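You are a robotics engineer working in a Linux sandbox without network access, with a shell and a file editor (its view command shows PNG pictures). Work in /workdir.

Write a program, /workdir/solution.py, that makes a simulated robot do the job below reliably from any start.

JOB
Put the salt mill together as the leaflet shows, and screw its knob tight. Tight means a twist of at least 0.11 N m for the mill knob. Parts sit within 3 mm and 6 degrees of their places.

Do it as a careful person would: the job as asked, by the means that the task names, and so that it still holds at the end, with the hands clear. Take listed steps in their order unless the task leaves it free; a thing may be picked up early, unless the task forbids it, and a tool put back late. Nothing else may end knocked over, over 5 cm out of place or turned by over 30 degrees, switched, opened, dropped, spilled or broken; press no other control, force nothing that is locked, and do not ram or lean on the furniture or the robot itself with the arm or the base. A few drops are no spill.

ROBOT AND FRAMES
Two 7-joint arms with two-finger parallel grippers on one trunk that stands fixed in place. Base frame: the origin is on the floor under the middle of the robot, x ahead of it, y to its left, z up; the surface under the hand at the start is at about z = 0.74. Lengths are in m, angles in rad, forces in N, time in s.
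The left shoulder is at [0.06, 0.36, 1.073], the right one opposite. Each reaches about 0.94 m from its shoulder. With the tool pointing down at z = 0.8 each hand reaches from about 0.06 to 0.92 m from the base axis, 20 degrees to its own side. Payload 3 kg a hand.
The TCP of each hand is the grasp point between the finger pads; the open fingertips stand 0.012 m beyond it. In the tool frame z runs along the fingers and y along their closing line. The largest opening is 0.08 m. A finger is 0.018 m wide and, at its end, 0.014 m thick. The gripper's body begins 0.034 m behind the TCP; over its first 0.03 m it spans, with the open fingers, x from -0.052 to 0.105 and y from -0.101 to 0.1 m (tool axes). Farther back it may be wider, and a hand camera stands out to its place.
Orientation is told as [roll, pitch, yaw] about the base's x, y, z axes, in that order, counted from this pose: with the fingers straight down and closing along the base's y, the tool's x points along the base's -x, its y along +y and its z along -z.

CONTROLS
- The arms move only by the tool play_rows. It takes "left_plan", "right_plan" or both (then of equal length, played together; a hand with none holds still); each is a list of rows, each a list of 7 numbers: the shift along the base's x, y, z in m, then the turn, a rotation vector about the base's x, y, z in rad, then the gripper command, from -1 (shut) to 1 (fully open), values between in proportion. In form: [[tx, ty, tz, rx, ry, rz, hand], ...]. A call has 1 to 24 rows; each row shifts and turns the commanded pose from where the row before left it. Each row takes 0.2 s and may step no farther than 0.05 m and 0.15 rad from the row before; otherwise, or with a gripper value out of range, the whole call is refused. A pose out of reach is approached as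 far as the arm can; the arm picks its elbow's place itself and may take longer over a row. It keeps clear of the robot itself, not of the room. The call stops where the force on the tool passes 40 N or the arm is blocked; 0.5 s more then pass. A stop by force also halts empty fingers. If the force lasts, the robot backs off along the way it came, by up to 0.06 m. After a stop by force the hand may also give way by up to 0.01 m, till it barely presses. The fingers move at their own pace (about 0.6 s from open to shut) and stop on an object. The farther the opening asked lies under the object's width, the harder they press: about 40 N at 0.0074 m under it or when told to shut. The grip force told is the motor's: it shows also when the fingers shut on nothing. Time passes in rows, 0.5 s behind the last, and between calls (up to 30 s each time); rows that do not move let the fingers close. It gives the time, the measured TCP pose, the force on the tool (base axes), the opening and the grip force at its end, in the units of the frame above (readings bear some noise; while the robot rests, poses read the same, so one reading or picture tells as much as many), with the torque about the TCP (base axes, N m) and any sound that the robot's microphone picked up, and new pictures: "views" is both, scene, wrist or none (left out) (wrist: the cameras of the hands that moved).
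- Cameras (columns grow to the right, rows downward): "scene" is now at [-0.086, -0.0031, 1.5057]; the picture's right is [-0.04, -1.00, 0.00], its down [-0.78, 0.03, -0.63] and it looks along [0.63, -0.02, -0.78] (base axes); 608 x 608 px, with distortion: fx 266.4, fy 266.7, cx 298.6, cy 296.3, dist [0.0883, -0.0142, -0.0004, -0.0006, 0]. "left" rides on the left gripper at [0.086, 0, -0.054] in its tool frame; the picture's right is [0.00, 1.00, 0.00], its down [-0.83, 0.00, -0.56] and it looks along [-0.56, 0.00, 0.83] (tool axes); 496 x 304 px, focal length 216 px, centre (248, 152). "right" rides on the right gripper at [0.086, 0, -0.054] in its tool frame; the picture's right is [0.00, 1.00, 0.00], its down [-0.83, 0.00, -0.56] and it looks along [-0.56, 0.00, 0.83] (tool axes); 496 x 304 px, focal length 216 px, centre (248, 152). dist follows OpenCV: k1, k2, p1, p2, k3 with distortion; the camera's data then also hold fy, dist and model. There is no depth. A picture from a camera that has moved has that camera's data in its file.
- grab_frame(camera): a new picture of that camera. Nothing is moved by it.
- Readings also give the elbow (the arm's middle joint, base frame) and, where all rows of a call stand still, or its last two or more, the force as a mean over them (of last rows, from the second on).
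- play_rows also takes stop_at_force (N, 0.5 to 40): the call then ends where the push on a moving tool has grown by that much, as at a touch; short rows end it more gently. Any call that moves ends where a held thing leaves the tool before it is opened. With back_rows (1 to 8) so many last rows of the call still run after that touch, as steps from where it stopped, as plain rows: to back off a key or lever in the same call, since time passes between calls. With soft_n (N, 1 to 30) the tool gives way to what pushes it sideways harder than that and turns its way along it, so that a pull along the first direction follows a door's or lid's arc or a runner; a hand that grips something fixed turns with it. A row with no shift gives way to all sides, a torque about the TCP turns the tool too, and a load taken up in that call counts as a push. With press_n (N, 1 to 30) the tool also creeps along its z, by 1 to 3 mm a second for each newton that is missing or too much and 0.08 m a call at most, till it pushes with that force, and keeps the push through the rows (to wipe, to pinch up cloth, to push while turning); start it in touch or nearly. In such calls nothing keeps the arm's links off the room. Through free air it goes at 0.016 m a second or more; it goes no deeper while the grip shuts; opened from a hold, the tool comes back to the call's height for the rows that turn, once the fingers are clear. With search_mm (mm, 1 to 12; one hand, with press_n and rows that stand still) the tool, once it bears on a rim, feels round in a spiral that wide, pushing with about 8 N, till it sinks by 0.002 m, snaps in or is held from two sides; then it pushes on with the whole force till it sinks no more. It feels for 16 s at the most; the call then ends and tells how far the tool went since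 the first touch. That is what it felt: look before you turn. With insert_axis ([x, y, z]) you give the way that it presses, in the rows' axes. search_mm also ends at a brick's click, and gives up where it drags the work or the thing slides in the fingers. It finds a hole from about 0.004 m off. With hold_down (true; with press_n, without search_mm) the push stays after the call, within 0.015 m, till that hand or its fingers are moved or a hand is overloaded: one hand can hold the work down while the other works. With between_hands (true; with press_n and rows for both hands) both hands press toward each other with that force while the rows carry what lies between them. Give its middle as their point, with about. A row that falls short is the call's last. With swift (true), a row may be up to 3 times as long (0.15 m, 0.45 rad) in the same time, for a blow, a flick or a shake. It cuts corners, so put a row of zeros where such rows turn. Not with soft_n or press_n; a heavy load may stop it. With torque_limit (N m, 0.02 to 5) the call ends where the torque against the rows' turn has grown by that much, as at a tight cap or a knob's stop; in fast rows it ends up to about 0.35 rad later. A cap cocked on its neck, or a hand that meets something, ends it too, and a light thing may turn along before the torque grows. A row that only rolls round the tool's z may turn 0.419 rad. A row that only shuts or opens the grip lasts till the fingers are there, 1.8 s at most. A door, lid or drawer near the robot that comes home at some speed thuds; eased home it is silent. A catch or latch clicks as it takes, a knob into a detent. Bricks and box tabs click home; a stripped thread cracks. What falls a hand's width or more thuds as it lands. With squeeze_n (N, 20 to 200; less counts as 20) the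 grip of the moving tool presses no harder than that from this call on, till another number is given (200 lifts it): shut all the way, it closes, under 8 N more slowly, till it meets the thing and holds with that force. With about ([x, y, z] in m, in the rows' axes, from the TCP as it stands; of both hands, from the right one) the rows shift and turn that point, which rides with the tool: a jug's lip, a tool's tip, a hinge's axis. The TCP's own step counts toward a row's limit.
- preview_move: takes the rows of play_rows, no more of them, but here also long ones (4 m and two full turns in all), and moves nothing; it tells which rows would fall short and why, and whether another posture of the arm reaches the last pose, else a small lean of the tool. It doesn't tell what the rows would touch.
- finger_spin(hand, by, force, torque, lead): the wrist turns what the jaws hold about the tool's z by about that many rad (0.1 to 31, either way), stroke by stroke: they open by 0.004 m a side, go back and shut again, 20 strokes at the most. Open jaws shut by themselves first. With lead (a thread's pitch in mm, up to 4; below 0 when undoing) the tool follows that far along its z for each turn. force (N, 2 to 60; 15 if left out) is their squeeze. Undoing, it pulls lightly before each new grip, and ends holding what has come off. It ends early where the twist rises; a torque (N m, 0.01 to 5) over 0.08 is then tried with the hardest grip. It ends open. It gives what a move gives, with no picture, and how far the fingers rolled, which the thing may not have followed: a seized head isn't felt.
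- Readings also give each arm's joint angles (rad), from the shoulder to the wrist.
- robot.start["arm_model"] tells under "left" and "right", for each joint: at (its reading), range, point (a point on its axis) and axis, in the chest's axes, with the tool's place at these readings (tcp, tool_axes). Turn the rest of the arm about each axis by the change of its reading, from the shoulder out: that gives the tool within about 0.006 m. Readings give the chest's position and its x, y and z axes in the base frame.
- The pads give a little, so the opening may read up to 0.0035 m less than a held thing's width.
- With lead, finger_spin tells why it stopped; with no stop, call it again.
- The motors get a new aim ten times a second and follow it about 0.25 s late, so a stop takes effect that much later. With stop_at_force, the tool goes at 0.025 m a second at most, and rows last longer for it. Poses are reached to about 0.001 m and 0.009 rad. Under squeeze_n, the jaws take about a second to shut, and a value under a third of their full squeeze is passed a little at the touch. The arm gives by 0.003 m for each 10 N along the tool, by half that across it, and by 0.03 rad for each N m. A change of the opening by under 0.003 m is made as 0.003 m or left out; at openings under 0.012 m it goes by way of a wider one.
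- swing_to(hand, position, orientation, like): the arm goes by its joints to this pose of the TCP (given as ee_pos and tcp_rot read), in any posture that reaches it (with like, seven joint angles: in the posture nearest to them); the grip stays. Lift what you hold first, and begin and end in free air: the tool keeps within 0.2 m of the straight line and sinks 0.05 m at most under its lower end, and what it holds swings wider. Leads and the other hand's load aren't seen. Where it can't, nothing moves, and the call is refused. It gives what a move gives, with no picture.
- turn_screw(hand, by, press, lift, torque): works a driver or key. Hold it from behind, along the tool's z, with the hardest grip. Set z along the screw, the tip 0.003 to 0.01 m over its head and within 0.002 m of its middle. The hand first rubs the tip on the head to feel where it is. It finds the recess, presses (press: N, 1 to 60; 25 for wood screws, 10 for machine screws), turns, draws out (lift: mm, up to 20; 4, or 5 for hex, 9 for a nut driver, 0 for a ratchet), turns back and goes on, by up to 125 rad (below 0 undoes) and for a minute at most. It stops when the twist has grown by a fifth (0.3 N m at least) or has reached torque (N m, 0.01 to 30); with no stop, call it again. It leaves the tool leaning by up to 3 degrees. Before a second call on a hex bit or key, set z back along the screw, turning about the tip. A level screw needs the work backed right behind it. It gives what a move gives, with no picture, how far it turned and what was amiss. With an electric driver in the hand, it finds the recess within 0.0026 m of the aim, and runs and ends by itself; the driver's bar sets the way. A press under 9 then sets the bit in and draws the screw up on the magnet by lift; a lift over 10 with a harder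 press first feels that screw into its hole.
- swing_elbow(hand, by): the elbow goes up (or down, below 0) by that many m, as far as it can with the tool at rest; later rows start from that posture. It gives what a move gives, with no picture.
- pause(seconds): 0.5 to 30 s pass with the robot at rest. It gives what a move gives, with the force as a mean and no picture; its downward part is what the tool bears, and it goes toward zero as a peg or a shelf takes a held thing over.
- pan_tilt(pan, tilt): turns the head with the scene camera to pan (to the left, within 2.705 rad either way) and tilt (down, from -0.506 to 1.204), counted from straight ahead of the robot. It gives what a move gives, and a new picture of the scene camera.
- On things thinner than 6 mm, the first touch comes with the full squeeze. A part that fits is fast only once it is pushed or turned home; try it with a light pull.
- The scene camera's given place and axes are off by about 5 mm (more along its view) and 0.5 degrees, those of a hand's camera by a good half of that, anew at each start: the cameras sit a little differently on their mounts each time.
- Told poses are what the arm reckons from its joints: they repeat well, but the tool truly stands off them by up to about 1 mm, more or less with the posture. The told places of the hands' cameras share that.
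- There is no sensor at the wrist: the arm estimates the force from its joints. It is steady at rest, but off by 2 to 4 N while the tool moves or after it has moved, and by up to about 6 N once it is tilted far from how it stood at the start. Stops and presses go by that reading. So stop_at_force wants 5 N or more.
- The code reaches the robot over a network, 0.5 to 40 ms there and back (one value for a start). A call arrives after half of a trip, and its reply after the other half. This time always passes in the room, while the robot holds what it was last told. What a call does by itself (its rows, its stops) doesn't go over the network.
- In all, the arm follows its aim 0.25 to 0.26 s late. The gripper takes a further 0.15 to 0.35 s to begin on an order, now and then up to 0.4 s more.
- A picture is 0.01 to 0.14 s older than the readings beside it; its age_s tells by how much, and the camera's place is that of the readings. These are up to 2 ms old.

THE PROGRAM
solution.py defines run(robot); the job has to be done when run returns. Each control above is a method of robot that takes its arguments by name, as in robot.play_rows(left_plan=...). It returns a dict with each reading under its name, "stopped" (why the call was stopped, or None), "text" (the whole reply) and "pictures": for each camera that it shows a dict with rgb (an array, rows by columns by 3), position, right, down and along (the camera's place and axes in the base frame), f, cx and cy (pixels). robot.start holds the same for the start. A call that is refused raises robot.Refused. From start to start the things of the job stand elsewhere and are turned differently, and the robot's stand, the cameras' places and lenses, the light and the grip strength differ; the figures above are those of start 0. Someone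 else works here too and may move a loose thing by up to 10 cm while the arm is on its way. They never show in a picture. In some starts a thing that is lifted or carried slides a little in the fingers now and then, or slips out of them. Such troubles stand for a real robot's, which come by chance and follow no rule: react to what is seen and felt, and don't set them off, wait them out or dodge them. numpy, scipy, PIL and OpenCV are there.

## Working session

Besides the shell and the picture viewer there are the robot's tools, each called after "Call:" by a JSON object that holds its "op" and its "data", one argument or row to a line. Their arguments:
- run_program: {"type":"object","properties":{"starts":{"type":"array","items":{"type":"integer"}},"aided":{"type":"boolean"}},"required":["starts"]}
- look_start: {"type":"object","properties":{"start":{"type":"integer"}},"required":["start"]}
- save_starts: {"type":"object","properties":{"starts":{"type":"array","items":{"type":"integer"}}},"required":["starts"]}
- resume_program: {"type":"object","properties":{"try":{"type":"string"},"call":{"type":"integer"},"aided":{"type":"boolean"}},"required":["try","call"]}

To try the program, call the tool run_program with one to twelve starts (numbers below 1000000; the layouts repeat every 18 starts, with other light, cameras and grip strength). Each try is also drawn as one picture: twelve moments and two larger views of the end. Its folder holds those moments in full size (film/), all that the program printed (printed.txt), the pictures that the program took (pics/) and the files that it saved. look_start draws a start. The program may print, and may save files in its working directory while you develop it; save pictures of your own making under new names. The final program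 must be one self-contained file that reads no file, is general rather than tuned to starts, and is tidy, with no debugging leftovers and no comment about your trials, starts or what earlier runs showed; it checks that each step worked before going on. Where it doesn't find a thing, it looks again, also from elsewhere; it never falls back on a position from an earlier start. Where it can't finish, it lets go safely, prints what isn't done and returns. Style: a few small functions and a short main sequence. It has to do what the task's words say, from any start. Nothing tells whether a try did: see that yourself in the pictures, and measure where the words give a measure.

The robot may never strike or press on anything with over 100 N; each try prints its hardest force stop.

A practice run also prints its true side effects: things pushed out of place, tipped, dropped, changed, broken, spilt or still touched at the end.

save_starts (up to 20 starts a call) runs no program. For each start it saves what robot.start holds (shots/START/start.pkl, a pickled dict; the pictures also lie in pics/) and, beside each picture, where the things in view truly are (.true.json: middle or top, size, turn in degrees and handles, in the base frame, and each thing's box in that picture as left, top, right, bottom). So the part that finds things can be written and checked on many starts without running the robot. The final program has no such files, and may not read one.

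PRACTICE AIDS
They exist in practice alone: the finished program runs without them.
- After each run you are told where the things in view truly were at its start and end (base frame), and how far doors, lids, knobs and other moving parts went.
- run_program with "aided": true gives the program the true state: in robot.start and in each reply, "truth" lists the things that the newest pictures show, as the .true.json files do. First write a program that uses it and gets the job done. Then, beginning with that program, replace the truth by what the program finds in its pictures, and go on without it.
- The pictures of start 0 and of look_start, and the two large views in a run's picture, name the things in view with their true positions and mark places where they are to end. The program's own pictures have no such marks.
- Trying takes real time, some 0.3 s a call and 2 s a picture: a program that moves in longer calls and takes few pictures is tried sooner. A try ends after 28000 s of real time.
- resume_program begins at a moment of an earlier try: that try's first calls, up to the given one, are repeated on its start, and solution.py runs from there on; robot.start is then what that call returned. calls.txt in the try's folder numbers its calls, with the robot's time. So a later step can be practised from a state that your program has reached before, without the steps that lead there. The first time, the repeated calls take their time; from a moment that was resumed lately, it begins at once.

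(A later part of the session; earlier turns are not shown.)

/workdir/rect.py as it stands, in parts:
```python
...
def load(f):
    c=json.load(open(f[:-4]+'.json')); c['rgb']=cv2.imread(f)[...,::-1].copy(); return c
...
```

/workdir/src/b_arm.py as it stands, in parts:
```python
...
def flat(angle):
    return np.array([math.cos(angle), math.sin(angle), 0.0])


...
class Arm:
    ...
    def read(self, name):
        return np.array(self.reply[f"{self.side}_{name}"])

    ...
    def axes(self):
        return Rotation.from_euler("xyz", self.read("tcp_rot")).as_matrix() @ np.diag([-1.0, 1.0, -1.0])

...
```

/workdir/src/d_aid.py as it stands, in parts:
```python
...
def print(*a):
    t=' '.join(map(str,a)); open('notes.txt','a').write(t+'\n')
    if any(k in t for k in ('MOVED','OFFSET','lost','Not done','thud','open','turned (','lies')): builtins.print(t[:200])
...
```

View /workdir/v/a.png

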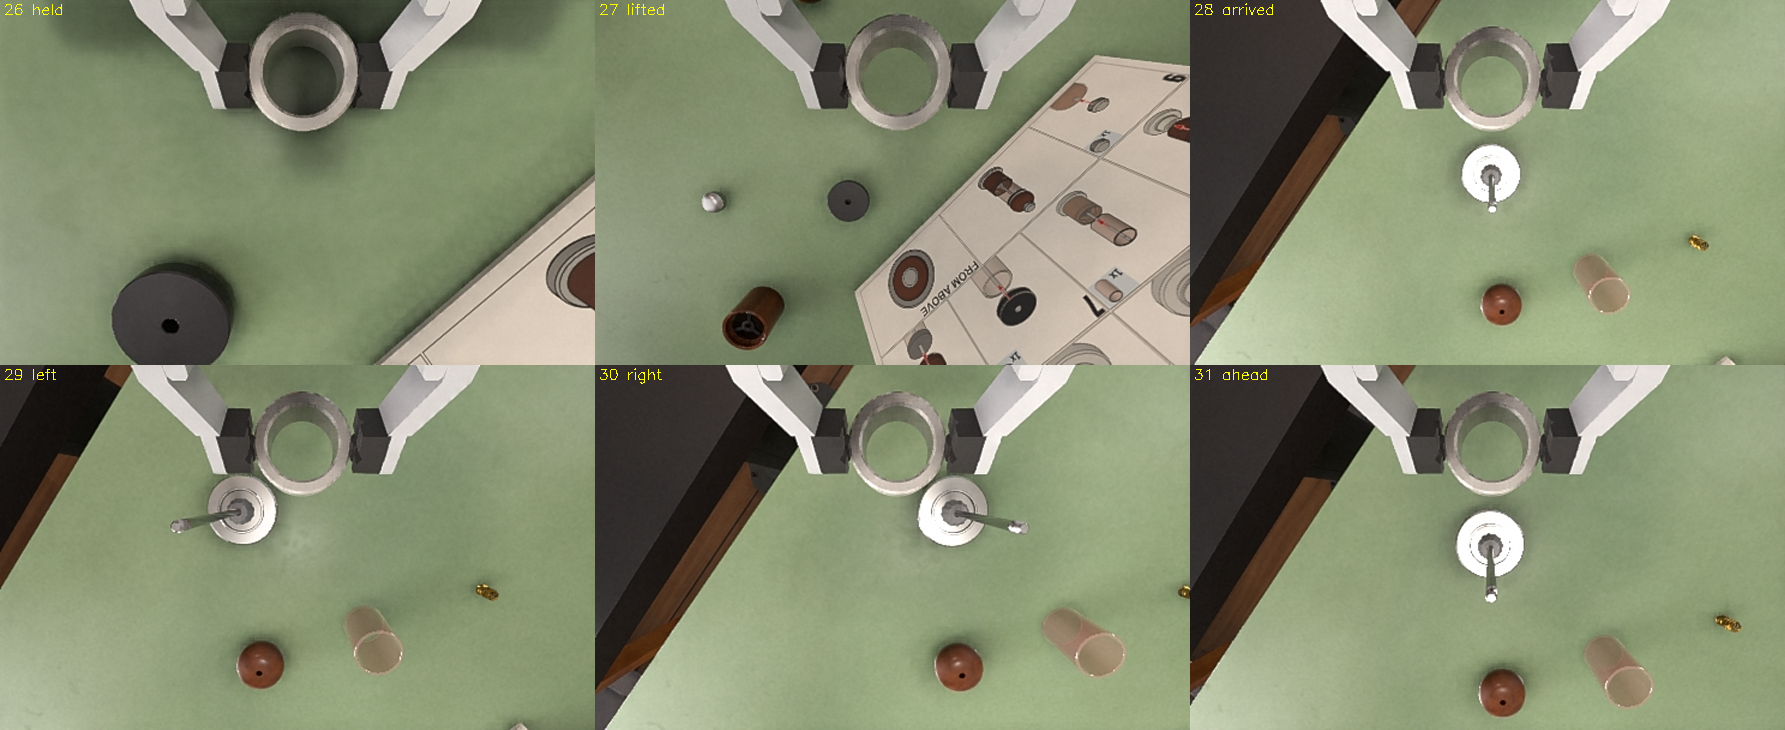

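```bash
cd /workdir && cat > data.py <<'E'
import pickle,glob,numpy as np,cv2,re
_c={}
def run(r):
    if r not in _c: _c[r]=pickle.load(open(f'runs/{r}/log.pkl','rb'))
    return _c[r]
RUNS=[p.split('/')[1] for p in sorted(glob.glob('runs/*/log.pkl')) if int(p.split('/')[1][:3])>=15]
def entries(tag=None,name=None,runs=None):
    for r in runs or RUNS:
        for i,l in enumerate(run(r)):
            if (tag is None or l['tag'] in ([tag] if isinstance(tag,str) else tag)) and (name is None or l['name'] in ([name] if isinstance(name,str) else name)):
                l['id']=f"{r[:3]}_{r.split('start')[1]}:{i}"; l['run']=r
                yield l
def tile(name,ims,cols,labels=None):
    H=max(i.shape[0] for i in ims);W=max(i.shape[1] for i in ims); out=[]
    for k,i in enumerate(ims):
        if i.ndim==2: i=cv2.cvtColor(i,cv2.COLOR_GRAY2RGB)
        i=cv2.copyMakeBorder(np.ascontiguousarray(i),0,H-i.shape[0]+2,0,W-i.shape[1]+2,0)
        if labels: cv2.putText(i,str(labels[k]),(2,11),0,0.4,(255,255,0),1)
        out.append(i)
    while len(out)%cols: out.append(np.zeros_like(out[0]))
    cv2.imwrite(name,np.vstack([np.hstack(out[i:i+cols]) for i in range(0,len(out),cols)])[...,::-1])
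E
python - <<'E'
from data import *
ims=[];lab=[]
ls=list(entries('survey'))
for l in ls[1::6][:8]:
    rgb=l['pic']['rgb']; f=cv2.GaussianBlur(rgb.astype(np.float32),(0,0),0.7)+10
    r,g,b=cv2.split(f)
    green=(g>1.08*r)&(g>1.08*b); ref=np.median(f[green],axis=0); print(ref, green.mean())
    lr=np.log(r/g)-np.log(ref[0]/ref[1]); lb=np.log(b/g)-np.log(ref[2]/ref[1])
    ims+=[rgb,np.clip(128+lr*500,0,255).astype(np.uint8),np.clip(128+lb*500,0,255).astype(np.uint8)]
tile('v/a.png',[cv2.resize(i,None,fx=0.65,fy=0.65,interpolation=cv2.INTER_AREA) for i in ims],6)
E
```

```text
[105.18532  123.26104   97.130844] 0.5524657788624788
[113.45456 133.8336  108.44211] 0.555695564516129
[ 93.881546 106.67425   86.87674 ] 0.4980037669779287
[131.81857 148.64163 111.43475] 0.53442009762309
[133.42035 155.91348 124.78803] 0.5588391341256367
[132.63509 158.32404 126.2227 ] 0.5989892826825127
[160.09373 184.44705 153.05466] 0.5433799342105263
[143.0416  157.33661 124.35986] 0.40826612903225806
```

View /workdir/v/a.png

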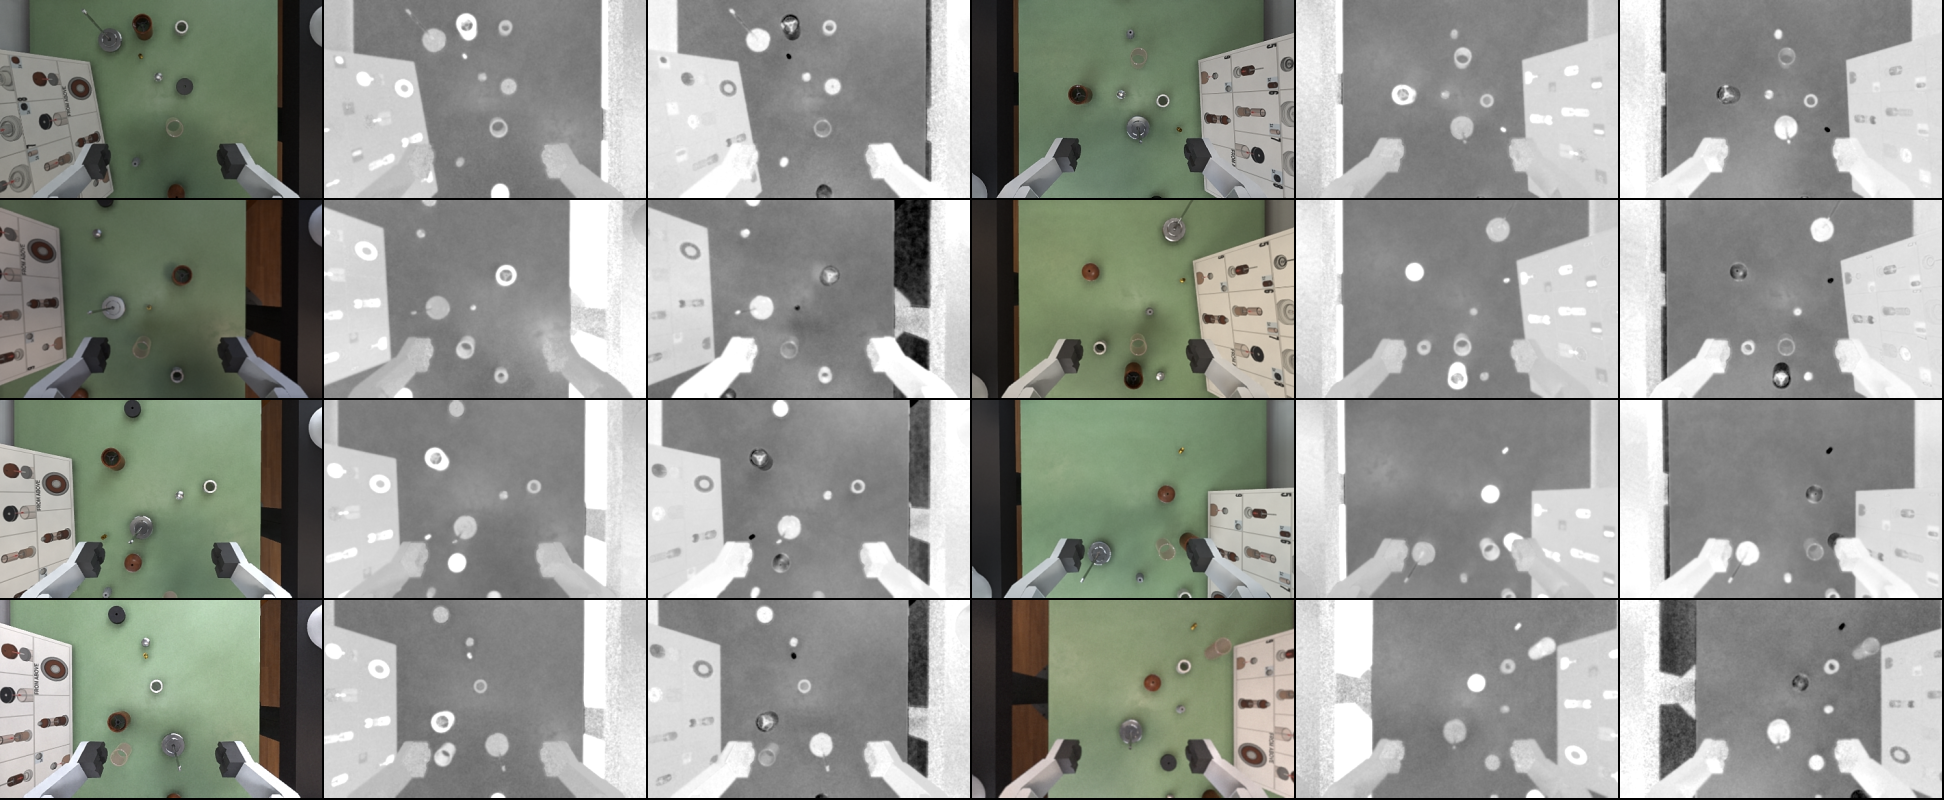

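```bash
cd /workdir && cat > src/d1_view.py <<'E'
# ---------------------------------------------------------------- pictures

class View:
    """A picture of a hand's camera, with its colours measured against the green table."""

    def __init__(self, picture, mount):
        self.axes = np.array([picture[key] for key in ("right", "down", "along")])
        self.position = np.array(picture["position"]) + mount @ self.axes
        self.f, self.centre = picture["f"], np.array([picture["cx"], picture["cy"]]) - 0.5
        self.rgb = cv2.GaussianBlur(picture["rgb"].astype(np.float32), (0, 0), 0.7)
        red, green, blue = cv2.split(np.log(self.rgb + 10))
        colour = cv2.merge([red - green, blue - green, green])
        greenness = green - np.maximum(red, blue)
        table = np.median(colour[greenness > np.percentile(greenness, 80)], axis=0)
        for tolerance in (0.12, 0.08):
            bare = (np.linalg.norm((colour - table)[..., :2], axis=2) < tolerance).astype(np.float32)
            weight = cv2.blur(bare, (61, 61))[..., None]
            table = (cv2.blur(colour * bare[..., None], (61, 61)) + 0.02 * table) / (weight + 0.02)
        self.colour = colour - table       # redder, bluer and brighter than the table nearby
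        self.solid = np.clip(np.linalg.norm(self.colour[..., :2], axis=2) / 0.1 - 0.5, 0, 1).astype(np.float32)

    def project(self, points):
        seen = (points - self.position) @ self.axes.T
        return self.centre + self.f * seen[..., :2] / np.maximum(seen[..., 2:], 0.01)

    def on_level(self, pixels, z):
        """Where the rays through some pixels meet the height z."""
        rays = (np.asarray(pixels) - self.centre) / self.f @ self.axes[:2] + self.axes[2]
        return self.position + rays * (z - self.position[2]) / np.minimum(rays[..., 2:], -0.01)

    def outline(self, body):
        """Points on the outline of a convex body, with their outward normals in the picture."""
        return body[np.argmax(ROUND @ self.project(body).T, axis=1)], ROUND

    def edges(self, pixels, normals, reach):
        """Seek along each normal where something solid gives way to the table: the pixels, and how sure."""
        steps = np.arange(-reach - 3, reach + 3.1, 0.25)
        grid = (pixels[:, None] + steps[:, None] * normals[:, None]).astype(np.float32)
        rgb, solid = (cv2.remap(image, grid, None, cv2.INTER_LINEAR, borderValue=(math.nan,) * 3)
                      for image in (self.rgb, self.solid))
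        border = np.clip(np.nan_to_num(solid[:, 2:-22] - solid[:, 22:-2]), 0, 1)
        score = border * np.nan_to_num(np.linalg.norm(rgb[:, 9:-15] - rgb[:, 15:-9], axis=2))
        rows, best = np.arange(len(grid)), score.argmax(axis=1)
        return grid[rows, best + 12], border[rows, best]

    def fit(self, trace, free, reach):
        """Shift a model along the free axes till its outline, trace(shift), lies on the picture's.
        Returns the shift and the share of the outline that was found."""
        amounts = np.zeros(len(free))
        for reach in (reach, reach / 2 + 1, 2.5, 2):
            points, normals = trace(amounts @ free)
            found, sure = self.edges(self.project(points), normals, reach)
            misses = lambda more: ((self.project(points + 1e-3 * more @ free) - found) * normals).sum(axis=1)
            more = least_squares(lambda more: np.r_[sure * misses(more), 0.02 * more], 0 * amounts,
                                 loss="cauchy", f_scale=reach / 4).x
            amounts += 1e-3 * more
        return amounts @ free, np.mean(sure * (np.abs(misses(more)) < 1.2))


ROUND = np.array([flat(angle)[:2] for angle in np.linspace(0, 2 * math.pi, 72, endpoint=False)])


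def lathe(profile, base):
    """Points on a round body, from the (radius, height) of its circles in mm and the middle of its base."""
    return base + 1e-3 * np.vstack([np.c_[radius * ROUND, np.full(len(ROUND), z)] for radius, z in profile])


# Edges of one wide open finger that show against the table: their ends (mm, tool frame) and outward way.
FINGER_EDGES = [((9, 43, 11.5), (9, 52, 11.5), (0, 0, 1)), ((-9, 42, -5), (-9, 46, -5), (-1, 0, 0)),
                ((9, 54, -3), (9, 54, 9), (0, 1, 0))]


def mount_error(view, tcp, axes):
    """How far the camera sits off its told place, from where it sees the open fingers; and how sure."""
    points, outward = [], []
    for (start, end, out), mirror in itertools.product(FINGER_EDGES, ([1, 1, 1], [1, -1, 1])):
        points += list(1e-3 * np.linspace(start, end, 12) * mirror @ axes.T + tcp)
        along_edge = np.diff(view.project(np.array(points[-2:])), axis=0)[0]
        normal = np.array([along_edge[1], -along_edge[0]]) / np.linalg.norm(along_edge)
        away = view.project(points[-1] + 1e-3 * axes @ np.multiply(out, mirror)) - view.project(points[-1])
        outward += [normal * np.sign(normal @ away)] * 12
    shift, share = view.fit(lambda shift: (np.array(points) + shift, np.array(outward)), np.eye(3), 12)
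    return -view.axes @ shift, share


E
cat > vis.py <<'E'
exec(''.join(open('/workdir/src/'+f).read() for f in ['a_head.py','b_arm.py','c_plan.py','d1_view.py']))
from data import *
_m={}
def mount(r,side):
    if (r,side) not in _m:
        res=[mount_error(View(l['pic'],np.zeros(3)),l['tcp'],l['axes']) for l in run(r) if l['side']==side and l['tag']=='survey']
        _m[r,side]=max(res,key=lambda x:x[1])[0]
    return _m[r,side]
def view(l): return View(l['pic'],mount(l['run'],l['side']))
def base(l,n):
    t=l['truth'][n]; return np.array([*t['centre'][:2],t['foot_top_z'][0]])
def crop(v,rgb,c,half,sc,pts=(),gain=1.0):
    M=np.array([[-sc,0,half*sc+c[0]*sc],[0,-sc,half*sc+c[1]*sc]])
    im=cv2.warpAffine(rgb,M,(int(2*half*sc),)*2,flags=cv2.INTER_CUBIC)
    im=np.clip(255*(im/255.*gain)**0.8,0,255).astype(np.uint8)
    for P,col in pts:
        for p in np.atleast_2d(P): cv2.circle(im,tuple(np.round((M[:,:2]@p+M[:,2])*16).astype(int)),12,col,-1,cv2.LINE_AA,4)
    return im
E
python - <<'E'
from vis import *
import time
allm=[]
for r in RUNS:
  for side in ('left','right'):
    t=time.time()
    res=[mount_error(View(l['pic'],np.zeros(3)),l['tcp'],l['axes']) for l in run(r) if l['side']==side and l['tag']=='survey']
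    print(r,side,*[f"{(m*1e3).round(2)} {s:.2f}" for m,s in res],'%.2f'%(time.time()-t)); allm.append(max(res,key=lambda x:x[1])[0])
print(np.mean(allm,0)*1e3,np.std(allm,0)*1e3)
E
```

```text
015_start17 left [-1.79 -2.59  0.83] 0.67 [-5.66 -6.24 -4.41] 0.52 0.10
015_start17 right [ 0.9  -3.21  1.26] 0.67 [ 5.24 -6.74 -4.86] 0.62 0.07
015_start3 left [ 0.43 -1.7   1.76] 0.66 [-4.51 -5.34 -5.88] 0.52 0.08
015_start3 right [ 0.82  0.52 -2.52] 0.67 [ 5.06 -2.41 -8.44] 0.61 0.07
016_start0 left [ 2.96  0.19 -1.31] 0.67 [-1.87 -3.22 -7.26] 0.60 0.10
016_start0 right [-1.69  4.03  5.3 ] 0.67 [ 2.77  1.15 -1.23] 0.58 0.07
016_start1 left [ 2.18 -1.41 -4.09] 0.61 [ 1.99 -1.32 -3.98] 0.61 0.16
016_start1 right [-2.1  -2.66 -6.64] 0.55 [-2.07 -2.51 -7.21] 0.61 0.07
016_start4 left [0.04 1.06 2.36] 0.67 [-3.91 -2.01 -3.41] 0.55 0.13
016_start4 right [-1.13 -0.2  -2.91] 0.67 [ 3.18 -3.56 -8.63] 0.62 0.07
016_start5 left [ 1.03  0.28 -1.25] 0.67 [-3.53 -3.02 -8.2 ] 0.56 0.09
016_start5 right [-1.19 -3.16  2.16] 0.66 [ 2.51 -6.66 -3.28] 0.53 0.07
017_start11 left [ 2.48 -2.05  1.29] 0.68 [-1.15 -5.   -3.94] 0.62 0.10
017_start11 right [ 1.75 -0.07  1.51] 0.67 [ 1.96 -0.54  2.11] 0.47 0.07
017_start12 left [-0.69 -1.12  1.69] 0.67 [-0.32 -1.33  1.77] 0.67 0.09
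017_start12 right [-1.84 -0.42 -3.78] 0.62 [ 2.24 -3.35 -9.54] 0.51 0.07
017_start13 left [-0.27 -0.94  0.29] 0.67 [-3.97 -3.79 -5.38] 0.62 0.07
017_start13 right [ 1.15 -3.42  0.93] 0.67 [ 4.86 -6.5  -4.27] 0.63 0.07
017_start6 left [-0.24 -0.88  2.97] 0.68 [-0.29 -0.64  2.78] 0.60 0.13
017_start6 right [-1.89 -2.03  0.64] 0.67 [ 1.76 -5.03 -4.76] 0.61 0.07
017_start7 left [ 2.43  1.3  -3.13] 0.65 [ 2.68  1.25 -3.59] 0.67 0.15
017_start7 right [-4.87 -3.7  -9.1 ] 0.57 [-0.35  0.14 -1.98] 0.62 0.07
017_start8 left [1.05 0.21 4.77] 0.67 [-3.58 -3.47 -1.57] 0.60 0.09
017_start8 right [2.2  1.23 0.46] 0.67 [ 6.26 -2.06 -5.12] 0.61 0.07
[ 0.28699005 -0.70938987 -0.01379943] [1.55812132 1.71528853 2.9000317 ]
```

```bash
cd /workdir && ls && cat src/a_head.py src/b_arm.py src/c_plan.py
```

```text
build.sh
data.py
kin.py
layouts.py
lib0.py
main0.py
mont.py
montage.py
pics
rect.py
runs
shots
show_truth.py
solution.py
src
src_old1
start0
t_plan.py
t_turn.py
v
vis.py
vlog.py
"""Assemble the salt mill on its shaft, in the leaflet's order, and screw its knob tight."""
import itertools
import math
from collections import namedtuple

import cv2
import numpy as np
from scipy.optimize import least_squares, linear_sum_assignment
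from scipy.spatial.transform import Rotation

TABLE = 0.74
TIP = TABLE + 0.163            # top of the shaft
UP = np.array([0.0, 0.0, 1.0])
LEAN = math.radians(45)        # leaning so, the hand passes the shaft and its camera looks down on it
LOWEST = 0.813                 # leaning so, the camera stays just over the shaft's tip
CLEAR = 0.97                   # height at which the hand and its load pass over the mill

# Outer radius, height, width between the jaws, height of the TCP over the underside when held,
# and height of the underside over the table when fitted. Listed in the leaflet's order.
Part = namedtuple("Part", "radius height width grasp seat")
PARTS = {
    "foot": Part(0.0370, 0.014, 0.006, 0.150, 0.0),
    "cone": Part(0.0130, 0.019, 0.026, 0.017, 0.014),
    "ring": Part(0.0200, 0.020, 0.040, 0.017, 0.014),
    "spring": Part(0.0063, 0.019, 0.013, 0.017, 0.033),
    "housing": Part(0.0285, 0.050, 0.057, 0.046, 0.014),
    "barrel": Part(0.0240, 0.060, 0.048, 0.050, 0.057),
    "plate": Part(0.0265, 0.015, 0.053, 0.017, 0.111),
    "head": Part(0.0290, 0.026, 0.058, 0.017, 0.126),
    "knob": Part(0.0130, 0.018, 0.026, 0.015, 0.152),
}


class Trouble(Exception):
    """A step can't be finished."""


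# ---------------------------------------------------------------- arms

# Place of the TCP, heading of the tool's x (not wrapped; pi at the start) and lean, camera side up.
Pose = namedtuple("Pose", "p heading lean")


def flat(angle):
    return np.array([math.cos(angle), math.sin(angle), 0.0])


def wrap(angle):
    return (angle + math.pi) % (2 * math.pi) - math.pi


def at(xy, z):
    return np.array([xy[0], xy[1], z])


def level(pose, z):
    return pose._replace(p=at(pose.p, z))


def shifted(pose, ahead, left=0.0):
    return pose._replace(p=pose.p + ahead * flat(pose.heading) + left * flat(pose.heading + math.pi / 2))


def tool_axes(pose):
    x = math.cos(pose.lean) * flat(pose.heading) + math.sin(pose.lean) * UP
    z = math.sin(pose.lean) * flat(pose.heading) - math.cos(pose.lean) * UP
    return np.column_stack([x, np.cross(z, x), z])


def along(poses, step, turn):
    """The straight way through some poses, cut into pieces of at most step and turn."""
    way = poses[:1]
    for a, b in zip(poses, poses[1:]):
        angle = math.hypot(b.heading - a.heading, b.lean - a.lean)
        n = math.ceil(max(np.linalg.norm(b.p - a.p) / step, angle / turn, 0.5))
        way += [Pose(*(u + (v - u) * k / n for u, v in zip(a, b))) for k in range(1, n + 1)]
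    return way


class Chain:
    """The kinematics of one arm."""

    def __init__(self, model, chest):
        self.zero = np.array(model["at"])
        self.low, self.high = np.array(model["range"]).T
        self.axes = np.array(model["axis"])
        self.axes /= np.linalg.norm(self.axes, axis=1)[:, None]
        self.points = np.array(model["point"]) + chest
        self.tcp = np.array(model["tcp"]) + chest
        self.tool = Rotation.from_matrix(np.array(model["tool_axes"]).T).as_matrix()

    def forward(self, q):
        """The TCP, the tool's axes, and a point and the axis of each joint."""
        turns = Rotation.from_rotvec(self.axes * (q - self.zero)[:, None]).as_matrix()
        rot, shift, points, axes = np.eye(3), np.zeros(3), np.empty((7, 3)), np.empty((7, 3))
        for i in range(7):
            points[i], axes[i] = rot @ self.points[i] + shift, rot @ self.axes[i]
            rot = rot @ turns[i]
            shift = points[i] - rot @ self.points[i]
        return rot @ self.tcp + shift, rot @ self.tool, points, axes

    def inverse(self, pose, q):
        """Joint angles near q that reach the pose well within their ranges, or None."""
        goal = tool_axes(pose)
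        for _ in range(30):
            tcp, tool, points, axes = self.forward(q)
            error = np.r_[pose.p - tcp, 0.3 * Rotation.from_matrix(goal @ tool.T).as_rotvec()]
            jac = np.vstack([np.cross(axes, tcp - points).T, 0.3 * axes.T])
            inv = jac.T @ np.linalg.inv(jac @ jac.T + 1e-4 * np.eye(6))
            ease = -0.3 * ((2 * q - self.low - self.high) / (self.high - self.low)) ** 7
            ease[2] -= 0.2 * q[2]
            step = inv @ error + ease - inv @ (jac @ ease)
            q = np.clip(q + step * min(1.0, 0.3 / np.abs(step).max()), self.low, self.high)
            if np.linalg.norm(error) < 1e-3:
                return q if self.margin(q) > 0.05 else None
        return None

    def margin(self, q):
        """How far the nearest joint is from its end; a stretched elbow or wrist counts as one."""
        return min(np.minimum(q - self.low, self.high - q).min(), q[3] - 0.45, q[5] - 0.05)


class Arm:
    """One arm with its gripper and camera."""

    def __init__(self, robot, side):
        self.robot, self.side = robot, side
        self.chain = Chain(robot.start["arm_model"][side], np.array(robot.start["chest position"]))
        self.shoulder = self.chain.points[0]
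        self.sign = math.copysign(1, self.shoulder[1])
        self.home = Pose(np.array([0.33, 0.62 * self.sign, 1.1]), math.pi + 0.7 * self.sign, 0.0)
        self.reply = robot.start
        self.heading, self.grip = math.pi, 1.0
        self.mount = np.zeros(3)       # how far the camera sits off its told place, in its own axes

    def read(self, name):
        return np.array(self.reply[f"{self.side}_{name}"])

    @property
    def axes(self):
        return Rotation.from_euler("xyz", self.read("tcp_rot")).as_matrix() @ np.diag([-1.0, 1.0, -1.0])

    @property
    def pose(self):
        x, y, z = self.axes.T
        heading = self.heading + wrap(math.atan2(y[0], -y[1]) - self.heading)
        return Pose(self.read("ee_pos"), heading, math.atan2(x[2], -z[2]))

    @property
    def width(self):
        return float(self.read("width"))

    def bearing(self, xy):
        return math.atan2(xy[1] - self.shoulder[1], xy[0] - self.shoulder[0])

    def drawn_in(self, pose):
        """The pose at a reach where the hand can turn every way."""
        return pose._replace(p=at(self.shoulder + 0.55 * flat(self.bearing(pose.p)), pose.p[2]))

    def play(self, rows, **options):
        self.reply = self.robot.play_rows(**{f"{self.side}_plan": rows}, **options)
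        return self.reply["stopped"]

    def move(self, *goals, step=0.04, turn=0.12, **options):
        """Go straight from pose to pose. Returns whether the hand got there."""
        poses = along([self.pose, *goals], step, turn)
        axes = [self.axes] + [tool_axes(pose) for pose in poses[1:]]
        rows = [[*(b.p - a.p).tolist(), *Rotation.from_matrix(v @ u.T).as_rotvec().tolist(), self.grip]
                for a, b, u, v in zip(poses, poses[1:], axes, axes[1:])]
        for first in range(0, len(rows), 24):
            stopped = self.play(rows[first:first + 24], **options)
            self.heading = poses[min(first + 12, len(rows))].heading
            self.heading = self.pose.heading
            if stopped:
                return False
        return self.is_at(goals[-1], 0.01)

    def is_at(self, goal, tolerance):
        turned = Rotation.from_matrix(self.axes @ tool_axes(goal).T).magnitude()
        return np.linalg.norm(self.pose.p - goal.p) < tolerance and turned < 15 * tolerance

    def settle(self, goal):
        """Go to a nearby pose and trim away what is left of the error."""
        for _ in range(4):
            if self.is_at(goal, 0.0004) or not self.move(goal, step=0.015, turn=0.06):
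                break
        return self.is_at(goal, 0.002)

    def lower(self, goal):
        """Go slowly, and stop at a touch. Returns whether the hand got there untouched."""
        return self.move(goal, step=0.005, stop_at_force=6)

    def rise(self):
        if self.pose.p[2] < CLEAR - 0.002:
            self.move(level(self.pose, CLEAR), step=0.03)

    def jaws(self, width, **options):
        self.grip = min(1.0, max(-1.0, width / 0.04 - 1))
        self.play([[0.0] * 6 + [self.grip]], **options)

    def wait(self, seconds=0.5):
        self.reply = self.robot.pause(seconds=seconds)


# ---------------------------------------------------------------- clearance and planning

# The hand as balls (x, y, z, radius in mm, tool frame): body, side block, camera and wrist.
HAND = 1e-3 * np.array(
    [(0, y, z, 24) for y in range(-80, 81, 20) for z in (-58, -80, -95)]
    + [(-42, y, z, 14) for y in (-8, 8) for z in (-56, -75)]
    + [(35, 0, -92, 7), (50, 0, -86, 7), (65, 0, -81, 7), (91, 0, -68, 19)]
    + [(0, 0, z, 47) for z in (-140, -175, -215, -255)] + [(-25, y, -140, 32) for y in (-60, 60)])
FINGER = 1e-3 * np.array([(0, 7, 2, 11), (0, 14, -15, 12), (0, 18, -30, 13)])
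CARD_WIDTH, CARD_DEPTH, CARD_HEIGHT = 0.42, 0.19, 0.265

Way = namedtuple("Way", "gap margin")
Stance = namedtuple("Stance", "arm pose")


def balls(arm, pose, q, opening):
    """The fingers, the hand and the forearm as balls in the base frame."""
    finger = FINGER + [0, opening / 2, 0, 0]
    hand = np.vstack([finger, finger * [1, -1, 1, 1], HAND])
    joints = arm.chain.forward(q)[2]
    forearm = np.linspace(joints[3], joints[4], 7)
    centres = np.vstack([hand[:, :3] @ tool_axes(pose).T + pose.p, forearm])
    return centres, np.r_[hand[:, 3], np.full(7, 0.065)]


class Bench:
    """The arms, and where things stand: the loose parts, the foot with what is on it, the leaflet."""

    def __init__(self, robot):
        self.arms = [Arm(robot, "left"), Arm(robot, "right")]
        self.places = {}
        self.card = None       # middle of the leaflet's lower edge, and the heading it leans in
        self.built = []

    def other(self, arm):
        return self.arms[arm is self.arms[0]]

    def posts(self, skip):
        """Upright cylinders (x, y, radius, top) that stand in for the parts."""
        posts = []
        for name, xy in self.places.items():
            if name not in skip:
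                stack = [(PARTS[name].radius, PARTS[name].height)]
                if name == "foot":
                    stack += [(PARTS[n].radius, PARTS[n].seat + PARTS[n].height) for n in self.built]
                    stack.append((0.003, TIP - TABLE))
                posts += [(*xy, radius, TABLE + top) for radius, top in stack]
        return np.array(posts).reshape(-1, 4)

    def gaps(self, points, skip=()):
        """How far each point is from the nearest part or from the leaflet."""
        posts = self.posts(skip)
        out = np.linalg.norm(points[:, None, :2] - posts[:, :2], axis=2) - posts[:, 2]
        over = points[:, None, 2] - posts[:, 3]
        gaps = np.hypot(np.maximum(out, 0), np.maximum(over, 0)).min(axis=1, initial=1.0)
        if self.card is None:
            return gaps
        rel = points - at(self.card, TABLE)
        back, side = rel @ flat(self.card[2]), rel @ flat(self.card[2] + math.pi / 2)
        front = (rel[:, 2] * CARD_DEPTH - back * CARD_HEIGHT) / math.hypot(CARD_DEPTH, CARD_HEIGHT)
        outside = np.maximum([front, np.abs(side) - CARD_WIDTH / 2, rel[:, 2] - CARD_HEIGHT], 0)
        return np.minimum(gaps, np.maximum(np.hypot(*outside[:2]), outside[2]) - 0.008)

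    def follow(self, arm, poses, q, opening, skip=()):
        """The least clearance and joint margin on the way through some poses; below 0 where it fails."""
        gap = margin = 1.0
        for pose in along(poses, 0.03, 0.25):
            q = None if q is None else arm.chain.inverse(pose, q)
            if q is None:
                return Way(-1.0, -1.0)
            centres, radii = balls(arm, pose, q, opening)
            gap = min(gap, (self.gaps(centres, skip) - radii).min())
            margin = min(margin, arm.chain.margin(q))
        return Way(gap, margin)

    def stance(self, arms, xy, lean, way, opening, skip):
        """The best arm and heading to work at a place, or None. The way is a list of (ahead, z, turn)."""
        found = []
        for arm, angle in itertools.product(arms, np.radians(np.arange(30, 331, 15))):
            heading = arm.bearing(xy) + angle
            poses = [shifted(Pose(at(xy, z), heading + turn, lean), ahead) for ahead, z, turn in way]
            check = self.follow(arm, poses, posture(arm, poses[0]), opening, skip)
            if check.gap > 0.004 and check.margin > 0.2:
                merit = min(check.gap, 0.03) / 0.03 + min(check.margin, 0.7) / 0.7
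                found.append((merit - 0.1 * abs(heading - arm.heading), Stance(arm, poses[0])))
        return max(found, key=lambda pair: pair[0], default=(0, None))[1]

    def room(self, xy, skip):
        """Free room round a place on the table; none where an arm reaches it badly."""
        if max(np.linalg.norm(xy - arm.shoulder[:2]) for arm in self.arms) > 0.68:
            return 0.0
        room = self.gaps(at(xy, TABLE)[None], skip)[0]
        return room if "foot" in skip else min(room, np.linalg.norm(xy - self.places["foot"]) - 0.08)

    def free_place(self, name):
        """A roomy place in front of the robot to put a part."""
        grid = [np.array([x, y]) for x in np.arange(0.38, 0.64, 0.02) for y in np.arange(-0.24, 0.25, 0.03)]
        return max(grid, key=lambda xy: min(self.room(xy, [name]), 0.15) - 0.05 * np.linalg.norm(xy - [0.45, 0]))


def posture(arm, pose):
    """The joint angles that the arm takes when it goes to a pose from its usual posture, or None."""
    if np.linalg.norm(pose.p - arm.shoulder) > 0.98:
        return None
    near = arm.drawn_in(pose)
    q = arm.chain.zero
    for step in along([Pose(near.p, math.pi + arm.bearing(pose.p), 0.0), near, pose], 0.15, 0.6):
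        q = None if q is None else arm.chain.inverse(step, q)
    return q


def travel(bench, arm, goal):
    """Take the hand up, across and down to a pose over the parts, by a way that is clear."""
    arm.rise()
    here = arm.pose
    if arm.is_at(goal, 0.005):
        return
    ways = []
    for height in (CLEAR, 1.08):
        up, over = (level(pose, max(height, pose.p[2])) for pose in (here, goal))
        arc = [arm.drawn_in(pose) for pose in along([up, over], 0.15, 1.0)]
        for way in ([up, over, goal], [up, *arc, over, goal]):
            check = bench.follow(arm, [here, *way], arm.read("joint angles"), arm.width, ["foot"])
            ways.append((min(check.gap / 0.02, check.margin / 0.2, 1.0), way))
    merit, way = max(ways, key=lambda pair: pair[0])
    if merit <= 0 or not arm.move(*way):
        print(merit, arm.reply["stopped"], here, goal, arm.pose, arm.read("joint angles"))
        raise Trouble(f"the {arm.side} hand finds no clear way")


def call_up(bench, arm, goal):
    """Send the other arm home, then this one to a pose."""
    travel(bench, bench.other(arm), bench.other(arm).home)
    travel(bench, arm, goal)
```

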